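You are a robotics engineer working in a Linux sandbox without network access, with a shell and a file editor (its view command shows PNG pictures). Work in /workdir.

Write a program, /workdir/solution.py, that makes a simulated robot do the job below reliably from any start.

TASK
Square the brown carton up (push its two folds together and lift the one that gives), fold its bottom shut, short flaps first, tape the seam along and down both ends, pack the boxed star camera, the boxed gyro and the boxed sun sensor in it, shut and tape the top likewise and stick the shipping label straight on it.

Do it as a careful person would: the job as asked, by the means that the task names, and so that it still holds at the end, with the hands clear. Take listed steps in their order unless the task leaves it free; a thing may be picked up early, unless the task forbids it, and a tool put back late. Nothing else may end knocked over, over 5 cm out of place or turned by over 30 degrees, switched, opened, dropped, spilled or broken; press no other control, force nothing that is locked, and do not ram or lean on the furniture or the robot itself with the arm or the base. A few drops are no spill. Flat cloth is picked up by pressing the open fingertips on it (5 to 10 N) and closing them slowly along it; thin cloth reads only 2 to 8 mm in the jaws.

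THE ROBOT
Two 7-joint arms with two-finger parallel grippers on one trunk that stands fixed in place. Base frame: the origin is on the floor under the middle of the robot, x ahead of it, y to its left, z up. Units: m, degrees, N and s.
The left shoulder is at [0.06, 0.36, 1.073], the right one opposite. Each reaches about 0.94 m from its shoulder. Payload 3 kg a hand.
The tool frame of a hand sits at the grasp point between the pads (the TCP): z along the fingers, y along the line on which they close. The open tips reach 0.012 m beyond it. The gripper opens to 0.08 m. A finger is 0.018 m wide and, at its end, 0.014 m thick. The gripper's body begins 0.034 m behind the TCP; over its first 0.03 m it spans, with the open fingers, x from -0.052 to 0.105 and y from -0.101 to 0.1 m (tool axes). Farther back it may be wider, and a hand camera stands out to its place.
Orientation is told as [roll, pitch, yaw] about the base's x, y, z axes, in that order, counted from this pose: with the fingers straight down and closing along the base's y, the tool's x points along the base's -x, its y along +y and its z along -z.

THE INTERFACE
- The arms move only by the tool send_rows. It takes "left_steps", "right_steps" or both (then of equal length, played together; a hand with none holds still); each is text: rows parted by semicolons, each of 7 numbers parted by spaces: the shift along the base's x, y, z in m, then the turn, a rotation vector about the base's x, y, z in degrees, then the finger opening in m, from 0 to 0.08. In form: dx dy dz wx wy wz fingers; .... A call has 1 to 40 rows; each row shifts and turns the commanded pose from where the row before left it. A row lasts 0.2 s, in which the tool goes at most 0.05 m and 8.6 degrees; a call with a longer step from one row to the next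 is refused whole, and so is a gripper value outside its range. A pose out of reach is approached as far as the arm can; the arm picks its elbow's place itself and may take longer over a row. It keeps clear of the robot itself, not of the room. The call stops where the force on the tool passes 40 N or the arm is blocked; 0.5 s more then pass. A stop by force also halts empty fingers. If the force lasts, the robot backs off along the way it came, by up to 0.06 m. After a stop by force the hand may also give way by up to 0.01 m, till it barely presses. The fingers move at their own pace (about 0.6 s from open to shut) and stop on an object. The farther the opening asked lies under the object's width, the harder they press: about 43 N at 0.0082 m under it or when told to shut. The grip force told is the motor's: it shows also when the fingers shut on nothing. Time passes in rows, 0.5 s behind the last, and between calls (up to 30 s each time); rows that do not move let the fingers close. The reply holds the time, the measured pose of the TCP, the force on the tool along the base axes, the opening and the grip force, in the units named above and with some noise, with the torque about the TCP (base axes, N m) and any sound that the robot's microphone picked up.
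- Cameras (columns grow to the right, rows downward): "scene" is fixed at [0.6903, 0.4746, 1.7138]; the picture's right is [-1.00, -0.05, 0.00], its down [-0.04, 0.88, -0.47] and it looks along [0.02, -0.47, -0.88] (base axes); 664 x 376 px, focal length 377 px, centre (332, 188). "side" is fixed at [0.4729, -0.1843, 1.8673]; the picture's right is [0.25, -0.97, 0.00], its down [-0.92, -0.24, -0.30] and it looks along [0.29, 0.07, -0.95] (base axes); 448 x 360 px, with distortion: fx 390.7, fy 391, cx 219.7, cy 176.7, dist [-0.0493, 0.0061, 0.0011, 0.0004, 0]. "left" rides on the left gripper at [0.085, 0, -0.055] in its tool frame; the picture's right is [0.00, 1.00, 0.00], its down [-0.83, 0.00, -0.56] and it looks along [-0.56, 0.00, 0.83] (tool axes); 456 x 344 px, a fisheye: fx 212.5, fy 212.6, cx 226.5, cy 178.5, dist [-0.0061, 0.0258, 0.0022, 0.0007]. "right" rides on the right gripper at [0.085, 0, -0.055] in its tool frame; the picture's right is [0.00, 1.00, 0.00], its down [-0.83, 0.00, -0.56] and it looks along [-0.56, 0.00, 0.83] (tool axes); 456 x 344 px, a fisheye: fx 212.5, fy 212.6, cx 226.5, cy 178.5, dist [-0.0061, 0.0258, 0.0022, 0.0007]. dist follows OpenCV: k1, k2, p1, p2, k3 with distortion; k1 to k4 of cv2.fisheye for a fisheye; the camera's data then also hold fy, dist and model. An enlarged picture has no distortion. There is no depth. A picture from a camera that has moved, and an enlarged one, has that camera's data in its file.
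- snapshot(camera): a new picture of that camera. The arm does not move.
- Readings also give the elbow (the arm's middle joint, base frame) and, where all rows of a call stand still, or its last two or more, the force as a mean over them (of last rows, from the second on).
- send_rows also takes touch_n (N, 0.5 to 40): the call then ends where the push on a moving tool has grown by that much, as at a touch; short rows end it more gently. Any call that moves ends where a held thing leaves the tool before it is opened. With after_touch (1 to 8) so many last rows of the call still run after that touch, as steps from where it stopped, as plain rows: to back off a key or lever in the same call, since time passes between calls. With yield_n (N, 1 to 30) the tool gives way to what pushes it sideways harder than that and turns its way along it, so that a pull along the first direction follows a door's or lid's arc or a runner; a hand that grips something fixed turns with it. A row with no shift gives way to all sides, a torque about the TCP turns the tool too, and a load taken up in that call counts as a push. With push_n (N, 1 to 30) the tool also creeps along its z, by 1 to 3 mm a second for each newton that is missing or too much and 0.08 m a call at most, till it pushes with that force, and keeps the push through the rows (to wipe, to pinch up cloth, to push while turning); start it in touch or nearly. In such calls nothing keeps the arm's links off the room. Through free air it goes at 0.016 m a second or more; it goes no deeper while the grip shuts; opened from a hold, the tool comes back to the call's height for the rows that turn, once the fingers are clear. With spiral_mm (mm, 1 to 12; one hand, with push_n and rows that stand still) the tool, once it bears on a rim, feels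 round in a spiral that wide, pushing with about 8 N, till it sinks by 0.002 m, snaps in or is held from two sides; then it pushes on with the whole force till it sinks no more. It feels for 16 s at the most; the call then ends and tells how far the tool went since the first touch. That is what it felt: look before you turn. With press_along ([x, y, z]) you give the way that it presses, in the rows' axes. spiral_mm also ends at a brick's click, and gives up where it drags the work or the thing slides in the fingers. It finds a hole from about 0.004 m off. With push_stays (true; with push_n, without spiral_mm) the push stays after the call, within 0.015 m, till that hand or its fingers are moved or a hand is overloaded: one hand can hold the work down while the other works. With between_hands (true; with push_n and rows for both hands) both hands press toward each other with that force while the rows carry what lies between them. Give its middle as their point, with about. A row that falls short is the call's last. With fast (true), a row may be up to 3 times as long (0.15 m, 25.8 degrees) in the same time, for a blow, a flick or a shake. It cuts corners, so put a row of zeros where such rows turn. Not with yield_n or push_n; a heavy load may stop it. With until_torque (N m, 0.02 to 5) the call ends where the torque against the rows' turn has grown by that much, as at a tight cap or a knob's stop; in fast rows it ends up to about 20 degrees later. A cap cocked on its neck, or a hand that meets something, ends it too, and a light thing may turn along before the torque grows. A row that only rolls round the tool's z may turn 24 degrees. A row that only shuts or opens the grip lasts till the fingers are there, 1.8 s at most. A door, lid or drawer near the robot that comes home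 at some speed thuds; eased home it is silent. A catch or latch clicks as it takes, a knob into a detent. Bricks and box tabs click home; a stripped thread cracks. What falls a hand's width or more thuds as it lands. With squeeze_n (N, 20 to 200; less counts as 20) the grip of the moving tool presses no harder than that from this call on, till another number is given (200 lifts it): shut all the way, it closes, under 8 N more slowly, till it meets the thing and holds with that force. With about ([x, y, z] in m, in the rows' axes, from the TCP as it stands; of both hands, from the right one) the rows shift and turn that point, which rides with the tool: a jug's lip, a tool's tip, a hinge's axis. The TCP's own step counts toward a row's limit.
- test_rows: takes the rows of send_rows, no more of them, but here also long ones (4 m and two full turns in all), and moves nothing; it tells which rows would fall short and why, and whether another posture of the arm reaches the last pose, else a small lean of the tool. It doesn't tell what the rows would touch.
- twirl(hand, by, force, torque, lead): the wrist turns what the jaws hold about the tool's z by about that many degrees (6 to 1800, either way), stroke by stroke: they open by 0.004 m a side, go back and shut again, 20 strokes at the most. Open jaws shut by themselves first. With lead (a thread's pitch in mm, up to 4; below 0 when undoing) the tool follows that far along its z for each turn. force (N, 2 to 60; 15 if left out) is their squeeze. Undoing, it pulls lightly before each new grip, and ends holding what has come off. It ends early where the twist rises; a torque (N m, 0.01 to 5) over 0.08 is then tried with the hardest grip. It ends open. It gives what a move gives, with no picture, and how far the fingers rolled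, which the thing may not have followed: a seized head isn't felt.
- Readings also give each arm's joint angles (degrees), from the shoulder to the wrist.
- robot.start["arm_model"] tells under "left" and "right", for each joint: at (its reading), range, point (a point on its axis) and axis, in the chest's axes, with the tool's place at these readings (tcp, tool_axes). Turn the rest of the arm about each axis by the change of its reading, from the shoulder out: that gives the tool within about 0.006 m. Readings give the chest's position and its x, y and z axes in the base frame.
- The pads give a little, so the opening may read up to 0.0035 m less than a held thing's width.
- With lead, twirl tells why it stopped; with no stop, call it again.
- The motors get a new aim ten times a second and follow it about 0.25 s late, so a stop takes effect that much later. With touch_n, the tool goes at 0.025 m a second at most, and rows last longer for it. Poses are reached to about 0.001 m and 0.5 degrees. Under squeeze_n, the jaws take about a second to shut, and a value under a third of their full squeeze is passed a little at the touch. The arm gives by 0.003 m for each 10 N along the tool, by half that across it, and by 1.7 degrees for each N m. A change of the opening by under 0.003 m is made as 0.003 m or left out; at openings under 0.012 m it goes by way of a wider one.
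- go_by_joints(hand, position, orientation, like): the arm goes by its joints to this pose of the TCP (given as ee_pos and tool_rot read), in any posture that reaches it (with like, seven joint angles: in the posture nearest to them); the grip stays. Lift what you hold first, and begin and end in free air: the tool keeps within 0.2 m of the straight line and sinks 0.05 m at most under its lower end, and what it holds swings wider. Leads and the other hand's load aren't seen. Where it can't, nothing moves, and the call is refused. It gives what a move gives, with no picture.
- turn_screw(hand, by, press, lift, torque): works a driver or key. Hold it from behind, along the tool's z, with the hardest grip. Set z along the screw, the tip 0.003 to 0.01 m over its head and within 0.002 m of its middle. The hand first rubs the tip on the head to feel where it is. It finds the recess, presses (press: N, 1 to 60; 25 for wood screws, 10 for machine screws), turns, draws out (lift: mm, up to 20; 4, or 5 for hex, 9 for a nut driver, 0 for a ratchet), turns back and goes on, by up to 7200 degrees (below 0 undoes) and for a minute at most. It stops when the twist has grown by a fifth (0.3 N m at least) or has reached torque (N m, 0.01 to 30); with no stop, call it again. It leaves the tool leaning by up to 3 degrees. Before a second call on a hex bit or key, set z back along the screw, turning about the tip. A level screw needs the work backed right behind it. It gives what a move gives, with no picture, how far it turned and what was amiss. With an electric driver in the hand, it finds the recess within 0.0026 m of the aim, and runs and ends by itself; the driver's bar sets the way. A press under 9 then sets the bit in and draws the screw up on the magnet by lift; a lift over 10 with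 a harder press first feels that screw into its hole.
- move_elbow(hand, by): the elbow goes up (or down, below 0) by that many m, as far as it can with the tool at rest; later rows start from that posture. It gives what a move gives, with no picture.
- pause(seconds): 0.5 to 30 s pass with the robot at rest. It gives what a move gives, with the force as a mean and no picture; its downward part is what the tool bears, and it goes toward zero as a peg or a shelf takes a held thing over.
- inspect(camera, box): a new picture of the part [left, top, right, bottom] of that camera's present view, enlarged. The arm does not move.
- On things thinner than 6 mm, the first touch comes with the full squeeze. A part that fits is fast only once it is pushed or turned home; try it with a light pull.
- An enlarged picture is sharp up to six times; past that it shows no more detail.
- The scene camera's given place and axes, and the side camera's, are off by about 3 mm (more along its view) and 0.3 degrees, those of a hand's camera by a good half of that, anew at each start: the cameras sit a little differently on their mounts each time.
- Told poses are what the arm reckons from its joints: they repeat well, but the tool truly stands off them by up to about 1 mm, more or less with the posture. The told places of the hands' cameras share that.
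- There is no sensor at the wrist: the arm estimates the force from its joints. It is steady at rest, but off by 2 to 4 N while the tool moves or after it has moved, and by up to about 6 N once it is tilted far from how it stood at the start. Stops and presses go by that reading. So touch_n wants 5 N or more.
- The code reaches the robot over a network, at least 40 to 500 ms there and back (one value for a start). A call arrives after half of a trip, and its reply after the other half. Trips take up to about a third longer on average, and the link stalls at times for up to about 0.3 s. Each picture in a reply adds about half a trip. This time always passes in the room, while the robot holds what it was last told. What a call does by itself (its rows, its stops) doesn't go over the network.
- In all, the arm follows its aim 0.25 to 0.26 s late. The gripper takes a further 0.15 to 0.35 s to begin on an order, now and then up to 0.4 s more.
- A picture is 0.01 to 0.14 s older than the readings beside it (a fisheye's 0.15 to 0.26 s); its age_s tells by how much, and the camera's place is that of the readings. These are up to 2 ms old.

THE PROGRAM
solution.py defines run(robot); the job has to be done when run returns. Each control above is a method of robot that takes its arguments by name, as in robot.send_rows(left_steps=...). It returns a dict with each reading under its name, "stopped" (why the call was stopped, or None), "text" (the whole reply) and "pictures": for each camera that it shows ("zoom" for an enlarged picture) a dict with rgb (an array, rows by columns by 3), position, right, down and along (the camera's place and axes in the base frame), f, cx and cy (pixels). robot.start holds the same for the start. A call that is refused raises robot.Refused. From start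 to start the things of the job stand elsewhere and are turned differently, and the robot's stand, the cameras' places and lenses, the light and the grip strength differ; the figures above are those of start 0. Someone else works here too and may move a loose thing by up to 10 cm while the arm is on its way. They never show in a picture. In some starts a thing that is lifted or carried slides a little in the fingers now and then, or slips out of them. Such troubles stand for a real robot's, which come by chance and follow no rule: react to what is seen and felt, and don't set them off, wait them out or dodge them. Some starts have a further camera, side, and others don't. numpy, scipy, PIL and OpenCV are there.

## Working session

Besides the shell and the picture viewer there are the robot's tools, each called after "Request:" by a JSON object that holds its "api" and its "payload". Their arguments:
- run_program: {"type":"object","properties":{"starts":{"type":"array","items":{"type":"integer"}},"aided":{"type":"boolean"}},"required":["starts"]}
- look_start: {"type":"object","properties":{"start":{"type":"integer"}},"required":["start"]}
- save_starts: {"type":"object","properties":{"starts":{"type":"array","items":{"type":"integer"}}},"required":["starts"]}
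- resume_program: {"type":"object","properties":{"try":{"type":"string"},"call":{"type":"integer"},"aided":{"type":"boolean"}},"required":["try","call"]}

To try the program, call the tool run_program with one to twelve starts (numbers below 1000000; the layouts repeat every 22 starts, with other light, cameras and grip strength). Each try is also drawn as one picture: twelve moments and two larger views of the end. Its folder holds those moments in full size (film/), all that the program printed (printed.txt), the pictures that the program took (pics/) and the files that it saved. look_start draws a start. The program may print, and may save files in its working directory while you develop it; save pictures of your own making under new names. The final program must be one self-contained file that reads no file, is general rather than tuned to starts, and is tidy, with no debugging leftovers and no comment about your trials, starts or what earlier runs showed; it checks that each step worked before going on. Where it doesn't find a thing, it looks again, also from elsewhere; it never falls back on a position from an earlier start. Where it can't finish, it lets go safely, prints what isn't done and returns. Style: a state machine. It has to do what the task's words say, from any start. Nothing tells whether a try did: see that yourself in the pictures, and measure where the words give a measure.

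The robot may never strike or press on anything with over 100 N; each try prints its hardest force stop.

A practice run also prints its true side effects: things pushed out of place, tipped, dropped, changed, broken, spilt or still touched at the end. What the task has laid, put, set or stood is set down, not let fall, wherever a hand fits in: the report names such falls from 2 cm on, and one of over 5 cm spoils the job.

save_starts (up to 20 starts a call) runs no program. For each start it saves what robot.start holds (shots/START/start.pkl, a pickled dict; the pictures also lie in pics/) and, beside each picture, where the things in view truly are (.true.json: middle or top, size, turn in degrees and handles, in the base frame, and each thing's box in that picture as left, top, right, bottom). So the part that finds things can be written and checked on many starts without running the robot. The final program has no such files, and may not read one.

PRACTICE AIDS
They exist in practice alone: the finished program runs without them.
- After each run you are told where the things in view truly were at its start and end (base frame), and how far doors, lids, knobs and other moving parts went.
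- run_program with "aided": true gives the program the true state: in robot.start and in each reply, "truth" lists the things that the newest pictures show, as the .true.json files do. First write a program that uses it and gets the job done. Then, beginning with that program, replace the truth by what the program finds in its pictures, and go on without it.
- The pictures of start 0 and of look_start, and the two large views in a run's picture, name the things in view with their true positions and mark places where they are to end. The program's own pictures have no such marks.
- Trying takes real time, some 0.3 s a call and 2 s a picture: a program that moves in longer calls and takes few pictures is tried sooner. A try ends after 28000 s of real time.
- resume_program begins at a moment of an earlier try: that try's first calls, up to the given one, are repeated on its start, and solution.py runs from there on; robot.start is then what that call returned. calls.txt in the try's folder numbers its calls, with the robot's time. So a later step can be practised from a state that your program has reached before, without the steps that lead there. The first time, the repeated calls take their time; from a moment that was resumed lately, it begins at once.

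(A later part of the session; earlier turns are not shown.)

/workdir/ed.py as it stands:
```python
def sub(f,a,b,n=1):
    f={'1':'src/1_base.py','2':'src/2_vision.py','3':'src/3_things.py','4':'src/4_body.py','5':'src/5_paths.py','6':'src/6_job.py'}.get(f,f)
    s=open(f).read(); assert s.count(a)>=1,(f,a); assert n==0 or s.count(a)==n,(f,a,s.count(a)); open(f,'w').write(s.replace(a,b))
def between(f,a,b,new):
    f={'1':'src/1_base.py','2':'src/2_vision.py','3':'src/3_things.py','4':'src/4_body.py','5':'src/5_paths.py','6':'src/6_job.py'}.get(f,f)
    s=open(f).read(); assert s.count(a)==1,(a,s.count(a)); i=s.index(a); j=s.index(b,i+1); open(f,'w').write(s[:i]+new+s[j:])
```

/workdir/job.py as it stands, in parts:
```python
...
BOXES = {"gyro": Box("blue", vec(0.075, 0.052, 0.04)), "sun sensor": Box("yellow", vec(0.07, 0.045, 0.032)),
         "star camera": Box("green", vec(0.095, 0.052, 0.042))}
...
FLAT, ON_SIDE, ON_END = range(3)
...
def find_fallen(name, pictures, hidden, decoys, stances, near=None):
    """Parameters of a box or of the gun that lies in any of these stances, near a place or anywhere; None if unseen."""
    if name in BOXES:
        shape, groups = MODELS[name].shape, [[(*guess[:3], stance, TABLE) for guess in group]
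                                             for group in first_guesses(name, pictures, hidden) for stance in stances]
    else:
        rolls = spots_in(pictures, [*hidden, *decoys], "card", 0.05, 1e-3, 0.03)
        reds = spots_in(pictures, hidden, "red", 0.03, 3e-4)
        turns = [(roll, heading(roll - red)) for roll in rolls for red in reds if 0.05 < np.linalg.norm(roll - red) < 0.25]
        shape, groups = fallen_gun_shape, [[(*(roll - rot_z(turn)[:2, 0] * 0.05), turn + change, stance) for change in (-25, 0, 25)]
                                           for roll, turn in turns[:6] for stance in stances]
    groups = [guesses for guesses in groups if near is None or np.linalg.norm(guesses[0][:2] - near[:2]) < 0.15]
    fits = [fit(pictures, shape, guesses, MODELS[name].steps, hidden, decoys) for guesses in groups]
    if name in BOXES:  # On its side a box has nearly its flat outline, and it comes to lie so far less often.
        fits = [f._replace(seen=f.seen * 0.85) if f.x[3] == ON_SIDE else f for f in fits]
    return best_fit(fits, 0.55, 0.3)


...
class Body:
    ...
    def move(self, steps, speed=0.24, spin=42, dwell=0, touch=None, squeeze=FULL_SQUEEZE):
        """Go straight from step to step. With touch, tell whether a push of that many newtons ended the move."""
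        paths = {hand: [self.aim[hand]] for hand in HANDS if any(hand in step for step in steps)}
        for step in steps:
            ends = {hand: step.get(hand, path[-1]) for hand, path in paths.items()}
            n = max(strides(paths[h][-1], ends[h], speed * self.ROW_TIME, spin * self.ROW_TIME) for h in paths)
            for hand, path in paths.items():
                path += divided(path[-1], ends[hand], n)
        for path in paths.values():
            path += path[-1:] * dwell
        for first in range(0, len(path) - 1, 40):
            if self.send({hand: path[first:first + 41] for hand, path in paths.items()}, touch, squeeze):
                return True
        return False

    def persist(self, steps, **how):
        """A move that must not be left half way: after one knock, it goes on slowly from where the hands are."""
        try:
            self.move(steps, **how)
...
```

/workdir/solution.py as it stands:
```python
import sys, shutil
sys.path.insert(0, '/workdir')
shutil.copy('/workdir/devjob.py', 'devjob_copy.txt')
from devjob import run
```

```bash
cd /workdir && grep -E "^(STATE|UNTUMBLE|LEFT|EXP|set_right|pack|recover)|find_fallen (gyro|sun|star)" runs/071_start33/log.txt | cut -c1-260
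```

```text
STATE pack call 189 t=354 wall=0
UNTUMBLE gyro 2 BoxGrip(hand='left', turn=0, lean=-35, overhang=0.0315, roll=0)
UNTUMBLE gyro 1 BoxGrip(hand='left', turn=0, lean=-35, overhang=0.019999999999999997, roll=0)
LEFT gyro truth: gyro [0.579, 0.416, 0.766] y90.0 t90
    find_fallen gyro: [ 0.5788  0.4085 93.75    2.      0.74  ] fits [(0.95, 0.88, [0.579, 0.416, 92.344, 1.0, 0.74]), (0.95, 0.88, [0.579, 0.416, 91.875, 1.0, 0.74]), (0.9, 0.89, [0.579, 0.409, 93.75, 2.0, 0.74]), (0.9, 0.89, [0.579, 0.408, 93.75, 2.0, 0.74])
STATE set_right call 229 t=420 wall=82
    find_fallen gyro: [ 0.5817  0.4165 93.75    1.      0.74  ] fits [(0.89, 0.86, [0.582, 0.417, 93.75, 1.0, 0.74]), (0.79, 0.79, [0.585, 0.417, 97.969, 0.0, 0.74]), (0.69, 0.73, [0.58, 0.421, 97.5, 2.0, 0.74])] truth: gyro [0.579, 0.416, 0.766] y90.0 t90
STATE set_right call 247 t=453 wall=124
    find_fallen gyro: [ 0.5823  0.451  97.5     2.      0.74  ] fits [(0.89, 0.86, [0.582, 0.451, 97.5, 2.0, 0.74]), (0.78, 0.85, [0.589, 0.445, 102.188, 1.0, 0.74]), (0.72, 0.73, [0.593, 0.448, 101.25, 0.0, 0.74])] truth: gyro [0.579, 0.45, 0.777] y103.0 t90
STATE set_right call 265 t=482 wall=162
    find_fallen gyro: [  0.5813   0.4503 133.125    0.       0.74  ] fits [(0.95, 0.91, [0.581, 0.45, 133.125, 0.0, 0.74]), (0.85, 0.91, [0.58, 0.45, 136.406, 1.0, 0.74]), (0.7, 0.8, [0.574, 0.456, 143.438, 2.0, 0.74])] truth: gyro [0.58, 0.449, 0.76] y135.0 t
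STATE set_right call 270 t=489 wall=171
STATE pack call 270 t=489 wall=171
STATE push_gyro_to_wall call 285 t=515 wall=207
STATE pack call 295 t=534 wall=232
UNTUMBLE sun sensor 2 BoxGrip(hand='left', turn=0, lean=55, overhang=-0.029000000000000005, roll=0)
UNTUMBLE sun sensor 1 BoxGrip(hand='left', turn=180, lean=-35, overhang=0.0165, roll=0)
LEFT sun sensor truth: sun sensor [0.7, 0.589, 0.762] y-45.0 t90
    find_fallen sun sensor: [  0.6985   0.5989 138.75     0.       0.74  ] fits [(0.96, 0.87, [0.697, 0.592, 135.0, 1.0, 0.74]), (0.93, 0.86, [0.699, 0.599, 138.75, 0.0, 0.74]), (0.7, 0.75, [0.693, 0.578, 116.953, 2.0, 0.74])] truth: sun sensor [0.7, 0.589, 0.
STATE set_right call 336 t=607 wall=327
    find_fallen sun sensor: [  0.7005   0.5907 133.3594   1.       0.74  ] fits [(0.94, 0.91, [0.7, 0.591, 133.359, 1.0, 0.74]), (0.78, 0.81, [0.704, 0.59, 126.562, 0.0, 0.74]), (0.74, 0.75, [0.694, 0.597, 130.312, 2.0, 0.74])] truth: sun sensor [0.7, 0.589, 0
STATE set_right call 356 t=646 wall=378
    find_fallen sun sensor: [0.702  0.5912 5.625  2.     0.74  ] fits [(0.93, 0.88, [0.702, 0.591, 5.625, 2.0, 0.74]), (0.68, 0.87, [0.711, 0.586, 142.5, 1.0, 0.74]), (0.64, 0.85, [0.712, 0.585, 129.375, 0.0, 0.74])] truth: sun sensor [0.7, 0.59, 0.775] y79.0 
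STATE set_right call 379 t=689 wall=440
    find_fallen sun sensor: [0.7013 0.5904 0.     0.     0.74  ] fits [(0.96, 0.92, [0.701, 0.59, 0.0, 0.0, 0.74]), (0.83, 0.88, [0.701, 0.594, 0.0, 1.0, 0.74]), (0.68, 0.92, [0.692, 0.589, -7.5, 2.0, 0.74])] truth: sun sensor [0.701, 0.589, 0.756] y0.0 t180
STATE set_right call 386 t=701 wall=456
STATE pack call 386 t=701 wall=456
STATE pack call 404 t=731 wall=504
UNTUMBLE star camera 2 BoxGrip(hand='right', turn=180, lean=-35, overhang=0.0415, roll=0)
UNTUMBLE star camera 1 BoxGrip(hand='right', turn=0, lean=-35, overhang=0.019999999999999997, roll=0)
LEFT star camera truth: star camera [0.66, -0.472, 0.766] y45.0 t90
    find_fallen star camera: [ 0.6663 -0.477  44.0625  0.      0.74  ] fits [(0.88, 0.81, [0.664, -0.472, 46.875, 1.0, 0.74]), (0.86, 0.79, [0.666, -0.477, 44.062, 0.0, 0.74]), (0.63, 0.68, [0.659, -0.449, 70.781, 2.0, 0.74])] truth: star camera [0.66, -0.472,
STATE set_right call 445 t=805 wall=609
    find_fallen star camera: [ 0.6613 -0.4714 47.1094  1.      0.74  ] fits [(0.89, 0.84, [0.661, -0.471, 47.109, 1.0, 0.74]), (0.8, 0.79, [0.663, -0.471, 49.688, 0.0, 0.74]), (0.66, 0.69, [0.648, -0.474, 78.75, 2.0, 0.74])] truth: star camera [0.66, -0.472, 0
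STATE set_right call 463 t=837 wall=650
    find_fallen star camera: [ 0.621  -0.5081 52.0312  2.      0.74  ] fits [(0.91, 0.85, [0.621, -0.508, 52.031, 2.0, 0.74]), (0.91, 0.85, [0.621, -0.508, 51.562, 2.0, 0.74]), (0.64, 0.92, [0.634, -0.488, 54.375, 1.0, 0.74]), (0.64, 0.92, [0.634, -0.488, 53.9
set_right: the star camera keeps moving
STATE recover call 477 t=858 wall=676
    find_fallen star camera: [ 0.6253 -0.5081 37.2656  2.      0.74  ] fits [(0.82, 0.81, [0.629, -0.532, 74.062, 1.0, 0.74]), (0.85, 0.77, [0.625, -0.508, 37.266, 2.0, 0.74]), (0.81, 0.79, [0.632, -0.538, 75.0, 0.0, 0.74])] truth: star camera [0.62, -0.508, 0
STATE set_right call 488 t=872 wall=698
    find_fallen star camera: [ 0.6208 -0.508  52.9688  2.      0.74  ] fits [(0.91, 0.86, [0.621, -0.508, 52.969, 2.0, 0.74]), (0.91, 0.85, [0.621, -0.508, 52.5, 2.0, 0.74]), (0.64, 0.91, [0.634, -0.489, 55.312, 1.0, 0.74]), (0.64, 0.91, [0.634, -0.488, 54.375
STATE set_right call 512 t=913 wall=748
    find_fallen star camera: [  0.6195  -0.5085 135.9375   0.       0.74  ] fits [(0.94, 0.89, [0.62, -0.508, 135.938, 0.0, 0.74]), (0.88, 0.9, [0.617, -0.508, 132.188, 1.0, 0.74]), (0.68, 0.94, [0.608, -0.504, 135.0, 2.0, 0.74])] truth: star camera [0.619, -0
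STATE set_right call 517 t=921 wall=757
STATE pack call 517 t=921 wall=757
STATE fold_short_flaps call 535 t=946 wall=792
```

```bash
cd /workdir && awk '/STATE set_right call 463/,/STATE recover call 477/' runs/071_start33/log.txt | grep -E "find" | cut -c1-200;  awk '/STATE set_right call 488/,/STATE set_right call 512/' runs/071_start33/log.txt | grep -E "find" | cut -c1-200; cat mall.sh; cat src/1_base.py | sed -n 1,140p
```

```text
    find_fallen star camera: [ 0.621  -0.5081 52.0312  2.      0.74  ] fits [(0.91, 0.85, [0.621, -0.508, 52.031, 2.0, 0.74]), (0.91, 0.85, [0.621, -0.508, 51.562, 2.0, 0.74]), (0.64, 0.92, [0.634, -0
    find star camera: [ 0.6163 -0.5033 39.8438  2.      0.74  ] fits [(0.96, 0.91)] truth: star camera [0.62, -0.508, 0.787] y0.0 t90
    find star camera: [ 0.6163 -0.5045 49.2188  2.      0.74  ] fits [(0.95, 0.9)] truth: star camera [0.62, -0.508, 0.787] y0.0 t90
    find star camera: [ 0.6163 -0.5034 40.3125  2.      0.74  ] fits [(0.95, 0.9)] truth: star camera [0.62, -0.508, 0.787] y0.0 t90
    find_fallen star camera: [ 0.6208 -0.508  52.9688  2.      0.74  ] fits [(0.91, 0.86, [0.621, -0.508, 52.969, 2.0, 0.74]), (0.91, 0.85, [0.621, -0.508, 52.5, 2.0, 0.74]), (0.64, 0.91, [0.634, -0.4
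    find star camera: [ 0.6145 -0.503  41.4844  2.      0.74  ] fits [(0.95, 0.91)] truth: star camera [0.62, -0.508, 0.787] y0.0 t90
    find star camera: [ 0.615  -0.5042 50.3906  2.      0.74  ] fits [(0.95, 0.91)] truth: star camera [0.62, -0.508, 0.787] y0.0 t90
    find star camera: [ 0.6151 -0.5042 42.6562  2.      0.74  ] fits [(0.96, 0.92)] truth: star camera [0.62, -0.508, 0.787] y0.0 t90
./build.sh; (python3 mock.py 0 1 2 3 4 5 6 7 8 9 10 > m1.txt 2>&1 &  python3 mock.py 11 12 13 14 15 16 17 18 19 20 21 > m2.txt 2>&1; wait); cat m1.txt m2.txt | cut -c1-330
"""Squares up the brown carton, tapes its bottom, packs the three boxed instruments, tapes its top and labels it.

Everything is found with the two hand cameras, by fitting models of the things to their coloured outlines.
The job is a state machine (class Job): each state looks, acts, checks its result and names the next state.
Lengths are in metres and angles in degrees, in the base frame unless stated otherwise.
"""
import itertools
from collections import Counter, defaultdict, namedtuple
from functools import partial

import cv2
import numpy as np
from scipy.spatial.transform import Rotation

TABLE, TABLE_FRONT = 0.74, 0.52
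AHEAD, LEFT, UP = np.eye(3)
HANDS = ("left", "right")
SIDE = {"left": 1, "right": -1}
OTHER = {"left": "right", "right": "left"}
OPEN = 0.08


class Trouble(Exception):
    """A step did not go as it should."""


# ---------------------------------------------------------------- geometry

Pose = namedtuple("Pose", "p R grip")
Block = namedtuple("Block", "centre R half")
FINGERS_DOWN = np.diag([-1.0, 1.0, -1.0])
CORNERS = np.array(list(itertools.product((-1.0, 1.0), repeat=3)))


def vec(*values):
    return np.array(values, float)


def sin(angle):
    return np.sin(np.radians(angle))


def cos(angle):
    return np.cos(np.radians(angle))


def wrap(angle, period=360):
    return (angle + period / 2) % period - period / 2


def unit(v):
    return v / np.linalg.norm(v)


def heading(v):
    return np.degrees(np.arctan2(v[1], v[0]))


def rot_x(angle):
    c, s = cos(angle), sin(angle)
    return np.array([[1, 0, 0], [0, c, -s], [0, s, c]])


def rot_y(angle):
    c, s = cos(angle), sin(angle)
    return np.array([[c, 0, s], [0, 1, 0], [-s, 0, c]])


def rot_z(angle):
    c, s = cos(angle), sin(angle)
    return np.array([[c, -s, 0], [s, c, 0], [0, 0, 1]])


def rot_vector(R):
    return Rotation.from_matrix(R).as_rotvec(degrees=True)


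def nearest_rotation(M):
    u, _, vt = np.linalg.svd(np.array(M, float))
    return u @ vt


def axes_from(z, y):
    """Tool axes with the fingers along z, closing along y."""
    y = unit(y - z * (y @ z))
    return np.column_stack([np.cross(y, z), y, z])


def leaning(toward, lean=0):
    """Fingers down with the camera's side toward a level direction, then tilted so that this side comes up."""
    return rot_z(heading(toward) + 180) @ rot_y(lean) @ FINGERS_DOWN


def shifted(pose, by, grip=None):
    return Pose(pose.p + by, pose.R, pose.grip if grip is None else grip)


def gripping(pose, grip):
    return Pose(pose.p, pose.R, grip)


def raised(pose, height):
    return shifted(pose, UP * max(0, height - pose.p[2]))


def slipped(pose, slip):
    """Where the hand would be, had it gone along with a thing that slipped by (x, z, turn) between its pads."""
    return Pose(pose.p + pose.R @ vec(slip[0], 0, slip[1]), pose.R @ rot_y(slip[2]), pose.grip)


def making_up_for(pose, slip):
    R = pose.R @ rot_y(-slip[2])
    return Pose(pose.p - R @ vec(slip[0], 0, slip[1]), R, pose.grip)


def strides(a, b, length, angle):
    """How many strides of at most this length and angle lead from pose a to pose b."""
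    turn = np.linalg.norm(rot_vector(b.R @ a.R.T))
    return max(1, int(np.ceil(max(np.linalg.norm(b.p - a.p) / length, turn / angle) - 1e-6)))


def divided(a, b, n):
    """The n poses in equal strides after a up to b."""
    turn = np.radians(rot_vector(b.R @ a.R.T))
    return [Pose(a.p + (b.p - a.p) * i / n, cv2.Rodrigues(turn * i / n)[0] @ a.R, b.grip) for i in range(1, n + 1)]


def densely(poses, length=0.03, angle=10):
    return poses[:1] + [p for a, b in zip(poses, poses[1:]) for p in divided(a, b, strides(a, b, length, angle))]


def block(origin, R, low, high):
    low, high = np.array(low, float), np.array(high, float)
    return Block(origin + R @ (low + high) / 2, R, np.abs(high - low) / 2)


def corners(b):
    return b.centre + (CORNERS * b.half) @ b.R.T
```

```bash
cd /workdir && python3 - <<'E'
from ed import *
sub('3','f.seen * 0.85','f.seen * 0.88')
sub('6','''            return False
        self.places[name] = x
''','''            return False
        if name in BOXES and x[3] == ON_END:  # Its nearly square top tells the turn badly.
            x[2] = before[2]
        self.places[name] = x
''')
E
cat > cfg.py <<'E'
RESUME=None
WATCH=('square_up','tip_over','fold_','spread','drag','tape','label','pack','push_gyro','set_down','take','_gun','tumble','draw')
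def hook(job): return False
E
bash mall.sh | grep -v "joints?" | cut -c1-200; python3 - <<'E'
import ast,re
src=open('/workdir/job.py').read()
t=ast.parse(src)
names=set()
for n in ast.walk(t):
    if isinstance(n,(ast.FunctionDef,ast.ClassDef)): names.add(n.name)
for n in t.body:
    if isinstance(n,ast.Assign):
        for m in ast.walk(n.targets[0]):
            if isinstance(m,ast.Name): names.add(m.id)
for n in sorted(names):
    if len(re.findall(r'\b'+n+r'\b',src))<2: print('unused',n)
print(sum(len(l)>120 for l in src.split('\n')), max(map(len,src.split('\n'))))
E
python3 -m pyflakes job.py 2>&1 | head
```

```text
0 last finish y 0.02 -0.03 0.02 t 724 cpu 8 gyro:l0 (0.62 0.39 0) sun :l0 (0.74 0.50 270) tape:r0 (0.77 -0.36 0) tape:r0 (0.77 -0.36 0) gyro:l28 sun :l28 star:r12 tape:r0 (0.76 -0.35 -7) {'take_label'
1 last finish y 0.02 0.0 0.02 t 686 cpu 6 tape:r0 (0.80 -0.32 0) tape:r0 (0.80 -0.32 0) gyro:l28 sun :l28 star:r12 tape:r0 (0.70 -0.21 4) {'take_label': 2}
2 last finish y 0.02 -0.03 0.02 t 693 cpu 7 star:r-10 (0.70 -0.52 45) tape:r0 (0.80 -0.32 0) tape:r0 (0.80 -0.32 0) gyro:l28 sun :l28 star:r12 tape:r0 (0.76 -0.26 8) {'take_label': 2}
3 last finish y 0.02 0.0 0.02 t 700 cpu 7 star:r0 (0.66 -0.44 225) tape:r0 (0.80 -0.32 0) tape:r0 (0.80 -0.32 0) gyro:l28 sun :l28 star:r12 tape:r0 (0.81 -0.23 2) {'take_label': 2}
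4 last finish y 0.02 -0.03 0.02 t 702 cpu 7 gyro:l0R (0.58 0.54 135) tape:r0 (0.71 -0.35 0) tape:r0 (0.71 -0.35 0) gyro:l28 sun :l28 star:r12 tape:r0 (0.71 -0.31 8) {'take_label': 2}
5 last finish y 0.02 -0.03 0.02 t 712 cpu 8 gyro:l0R (0.58 0.36 180) sun :l10 (0.58 0.50 225) tape:r0 (0.80 -0.36 0) tape:r0 (0.80 -0.36 0) gyro:l28 sun :l28 star:r12 tape:r0 (0.72 -0.36 6) {'take_lab
6 last finish y 0.02 -0.02 0.02 t 714 cpu 7 sun :l40 (0.62 0.48 45) tape:r0 (0.80 -0.45 5) tape:r0 (0.80 -0.45 5) gyro:l28 sun :l28 star:r12 tape:r0 (0.75 -0.25 5) {'take_label': 2}
7 last finish y 0.02 -0.03 0.02 t 699 cpu 8 gyro:l-10L (0.70 0.45 225) tape:r0 (0.80 -0.32 0) tape:r0 (0.80 -0.32 0) gyro:l28 sun :l28 star:r12 tape:r0 (0.80 -0.24 27) {'take_label': 2}
8 last finish y 0.02 -0.03 0.02 t 697 cpu 7 sun :l0 (0.74 0.55 0) tape:r0 (0.80 -0.32 0) tape:r0 (0.80 -0.32 0) gyro:l28 sun :l28 star:r12 tape:r0 (0.74 -0.25 16) {'take_label': 2}
9 last finish y 0.02 0.01 0.02 t 738 cpu 8 gyro:l0 (0.62 0.38 45) sun :l-20 (0.66 0.52 180) tape:r0 (0.80 -0.49 0) star:r0 (0.58 -0.41 0) tape:r0 (0.80 -0.49 0) gyro:l28 sun :l28 star:r12 tape:r0 (0.7
10 last finish y 0.02 0.01 0.02 t 694 cpu 7 star:r0 (0.70 -0.52 45) tape:r0 (0.80 -0.32 0) tape:r0 (0.80 -0.32 0) gyro:l28 sun :l28 star:r12 tape:r0 (0.78 -0.21 5) {'square_up': 8, 'take_label': 2}
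11 last finish y 0.02 -0.02 0.02 t 727 cpu 8 gyro:l0R (0.62 0.38 315) sun :l40 (0.74 0.59 0) tape:r0 (0.80 -0.32 0) tape:r0 (0.80 -0.32 0) gyro:l28 sun :l28 star:r12 tape:r0 (0.75 -0.25 5) {'take_labe
12 last finish y 0.02 -0.03 0.02 t 700 cpu 7 gyro:l0 (0.70 0.38 270) tape:r0 (0.80 -0.32 0) tape:r0 (0.80 -0.32 0) gyro:l28 sun :l28 star:r12 tape:r0 (0.73 -0.26 5) {'take_label': 2}
13 last finish y 0.02 -0.03 0.02 t 712 cpu 8 gyro:l0R (0.70 0.45 315) sun :l0 (0.58 0.38 225) tape:r0 (0.80 -0.32 0) tape:r0 (0.80 -0.32 0) gyro:l28 sun :l28 star:r12 tape:r0 (0.78 -0.27 12) {'take_la
14 last finish y -0.05 -0.03 -0.05 t 716 cpu 8 gyro:l-10 (0.58 0.29 180) sun :r-20 (0.58 -0.45 180) tape:r0 (0.80 -0.38 -10) tape:r0 (0.80 -0.38 -10) gyro:l28 sun :r28 star:r12 tape:r0 (0.76 -0.34 -10
15 last finish y 0.02 -0.03 0.02 t 699 cpu 7 gyro:l0 (0.62 0.38 135) sun :l20 (0.70 0.52 180) tape:r0 (0.84 -0.34 -12) gyro:l28 sun :l28 star:r12 tape:r0 (0.84 -0.34 -12) {'take_label': 2}
16 last finish y 0.02 -0.01 0.02 t 714 cpu 8 gyro:l0 (0.70 0.48 0) star:r0 (0.70 -0.52 225) tape:r0 (0.80 -0.32 0) tape:r0 (0.80 -0.32 0) gyro:l28 sun :l28 star:r12 tape:r0 (0.75 -0.24 10) {'take_labe
17 last finish y 0.02 -0.03 0.02 t 724 cpu 7 gyro:r40L (0.58 -0.45 45) sun :l0 (0.74 0.36 270) tape:r0 (0.87 -0.46 -10) gyro:r28 sun :l28 star:r12 tape:r0 (0.87 -0.46 -10) {'take_label': 2}
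18 last finish y 0.02 -0.03 0.02 t 699 cpu 7 star:r0 (0.70 -0.52 315) tape:r0 (0.80 -0.32 0) tape:r0 (0.80 -0.32 0) gyro:l28 sun :l28 star:r12 tape:r0 (0.74 -0.27 4) {'take_label': 2}
19 last finish y 0.02 -0.03 0.02 t 744 cpu 8 gyro:l0 (0.70 0.39 0) sun :l0R (0.58 0.50 90) star:r-30 (0.78 -0.59 0) tape:r0 (0.77 -0.38 -4) tape:r0 (0.77 -0.38 -4) gyro:l28 sun :l28 star:r12 tape:r0 (
20 last finish y 0.02 0.01 0.02 t 731 cpu 7 gyro:l40 (0.58 0.59 135) tape:r0 (0.80 -0.32 0) tape:r0 (0.80 -0.32 0) gyro:l28 sun :l28 star:r12 tape:r0 (0.77 -0.21 12) {'take_label': 2}
21 last finish y 0.02 -0.02 0.02 t 716 cpu 7 sun :l40 (0.78 0.59 135) tape:r0 (0.80 -0.32 0) tape:r0 (0.80 -0.32 0) gyro:l28 sun :l28 star:r12 tape:r0 (0.80 -0.23 20) {'take_label': 2}
unused ON_ROLLER
57 145
python3.13: No module named pyflakes
```

```bash
cd /workdir && sed -n 140,300p src/1_base.py
```

```text
def clearance(points, blocks):
    """Least distance from the points to the blocks, below zero inside one."""
    least = 1.0
    for b in blocks:
        beyond = np.abs((points - b.centre) @ b.R) - b.half
        least = min(least, (np.linalg.norm(beyond.clip(0), axis=1) + beyond.max(1).clip(None, 0)).min())
    return least


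def skin(blocks, spacing=0.018):
    """Points spread over the faces of the blocks."""
    points = []
    for b in blocks:
        grid = np.array(list(itertools.product(*(np.linspace(-1, 1, int(2 * h / spacing) + 2) for h in b.half))))
        points.append(b.centre + (grid[np.abs(grid).max(1) == 1] * b.half) @ b.R.T)
    return np.vstack(points)


# ---------------------------------------------------------------- the robot's shape and kinematics

CAMERA_AT = vec(0.085, 0, -0.055)
CAMERA_AXES = nearest_rotation([[0, -0.827, -0.562], [1, 0, 0], [0, -0.562, 0.827]])


def hand_blocks(pose, camera=True):
    w = pose.grip / 2
    spans = [((-0.024, -0.102, -0.07), (0.024, 0.102, -0.034)), ((-0.032, -0.1, -0.11), (0.032, 0.1, -0.065)),
             ((-0.052, -0.017, -0.082), (-0.02, 0.017, -0.045)), ((-0.046, -0.046, -0.21), (0.046, 0.046, -0.11))]
    for side in (-1, 1):
        spans += [((-0.01, side * w, -0.012), (0.01, side * (w + 0.015), 0.012)),
                  ((-0.011, side * (w + 0.003), -0.034), (0.011, side * (w + 0.027), -0.01))]
    if camera:
        spans += [((0.075, -0.015, -0.082), (0.11, 0.015, -0.049)), ((0.03, -0.01, -0.105), (0.09, 0.01, -0.07))]
    return [block(pose.p, pose.R, *span) for span in spans]


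HAND_SKINS = {}


def hand_points(poses):
    """Points on the hand's surface in all these poses."""
    points = []
    for pose in poses:
        grip = round(pose.grip, 2)
        if grip not in HAND_SKINS:
            HAND_SKINS[grip] = skin(hand_blocks(Pose(np.zeros(3), np.eye(3), grip)))
        points.append(pose.p + HAND_SKINS[grip] @ pose.R.T)
    return np.vstack(points)


def looking(eye, target, grip=OPEN):
    """Pose that puts the hand's camera at eye, aimed at target, with the fingers on the far side."""
    along = unit(target - eye)
    right = unit(np.cross(UP, along))
    R = np.column_stack([right, np.cross(along, right), along]) @ CAMERA_AXES.T
    return Pose(eye - R @ CAMERA_AT, R, grip)


class Arm:
    """Kinematics of one arm, from the model that the robot tells."""

    EASY = vec(0, 15, 0, 110, 0, 65, -20)
    EASY_SPREAD = vec(60, 60, 60, 80, 80, 70, 200)

    def __init__(self, start, hand):
        model = start["arm_model"][hand]
        chest, axes = np.array(start["chest position"]), np.array(start["chest axes"]).T
        self.at, self.range = np.array(model["at"]), np.array(model["range"])
        self.points = chest + np.array(model["point"]) @ axes.T
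        self.axes = np.array([unit(axes @ a) for a in model["axis"]])
        self.skew = np.array([np.cross(np.eye(3), a) for a in self.axes])
        self.tcp = chest + axes @ model["tcp"]
        self.tool = nearest_rotation(axes @ np.array(model["tool_axes"]).T)

    def forward(self, q):
        """Tool position and axes, and each joint's point and axis."""
        t = np.radians(q - self.at)[:, None, None]
        turns = np.eye(3) + np.sin(t) * self.skew + (1 - np.cos(t)) * (self.skew @ self.skew)
        R, shift, points, axes = np.eye(3), np.zeros(3), np.empty((7, 3)), np.empty((7, 3))
        for i in range(7):
            points[i], axes[i] = R @ self.points[i] + shift, R @ self.axes[i]
            R = R @ turns[i]
            shift = points[i] - R @ self.points[i]
        return R @ self.tcp + shift, R @ self.tool, points, axes

    def inverse(self, pose, q, ease=30):
        """Joint angles for the pose, found from q and eased away from the limits; None if out of reach."""
        q = np.array(q, float)
        middle, half = self.range.mean(1), np.ptp(self.range, axis=1) / 2
        for step in range(ease + 25):
            p, R, points, axes = self.forward(q)
            error = np.r_[pose.p - p, 0.3 * cv2.Rodrigues(pose.R @ R.T)[0].ravel()]
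            if step >= ease and np.linalg.norm(error) < 5e-4:
                return q
            J = np.vstack([np.cross(axes, p - points).T, 0.3 * axes.T])
            used = (q - middle) / half
            weighted = np.clip(1 - used ** 12, 0.02, 1)[:, None] * J.T
            inverse = weighted @ np.linalg.inv(J @ weighted + 2e-4 * np.eye(6))
            dq = inverse @ error
            if step < ease:
                pull = -0.3 * used ** 7 - 4 * (q - self.EASY) / self.EASY_SPREAD ** 2
                dq += pull - inverse @ (J @ pull)
            dq *= min(1, 0.4 / (np.abs(dq).max() + 1e-9))
            q = np.clip(q + np.degrees(dq), self.range[:, 0], self.range[:, 1])
        return None

    def strain(self, q):
        """How awkward a posture is: far from the easy one, stretched, or near a limit."""
        room = np.minimum(q - self.range[:, 0], self.range[:, 1] - q)
        return (((q - self.EASY) / self.EASY_SPREAD) ** 2).sum() + ((25 - room).clip(0) ** 2).sum() / 100

    def posture(self, pose):
        """The least awkward joint angles for the pose, or None."""
        found = [self.inverse(pose, np.r_[self.EASY[:6], roll]) for roll in (-150, -45, 60)]
        return min((q for q in found if q is not None), key=self.strain, default=None)

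    def follow(self, q, poses):
        """The joint angles after going straight through the poses from q, or None if they cannot be followed."""
        for pose in densely([Pose(*self.forward(q)[:2], 0), *poses], 0.06, 15)[1:]:
            q = self.inverse(pose, q, ease=3)
            if q is None:
                return None
        return q

    def overreach(self, pose):
        """By how much the pose needs the wrist farther from the shoulder than a slightly bent arm holds it."""
        x, y, z = (pose.p - self.points[1]) @ pose.R
        return np.hypot(np.hypot(x, y) - 0.088, z - 0.207) - 0.705

    def drawn_in(self, pose, allowed=0.0):
        """The pose, shifted level toward the shoulder as far as it takes to bring it within reach."""
        inward = unit((self.points[1] - pose.p) * (1, 1, 0))
        for _ in range(30):
            if self.overreach(pose) <= max(allowed, 0):
                break
            pose = shifted(pose, inward * 0.008)
        return pose

    def lifted(self, pose, height):
        return self.drawn_in(raised(pose, height), self.overreach(pose))

    def link_clearance(self, q, blocks):
        points = self.forward(q)[2]
        return clearance(np.linspace(points[3], points[4], 12), blocks) - 0.075

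    def link_blocks(self, q):
        """Rough blocks round the forearm and the wrist."""
        points = self.forward(q)[2]
        blocks = []
        for a, b in ((points[3], points[4]), (points[4], points[6])):
            R = axes_from(unit(b - a), vec(0.1, 1, 0.01))
            blocks.append(block(a, R, (-0.09, -0.09, -0.06), (0.09, 0.09, np.linalg.norm(b - a) + 0.06)))
        return blocks
```

```bash
cd /workdir && rm -rf src_bak8 && cp -r src src_bak8 && cp job.py solution.py
```

```text
(no output)
```

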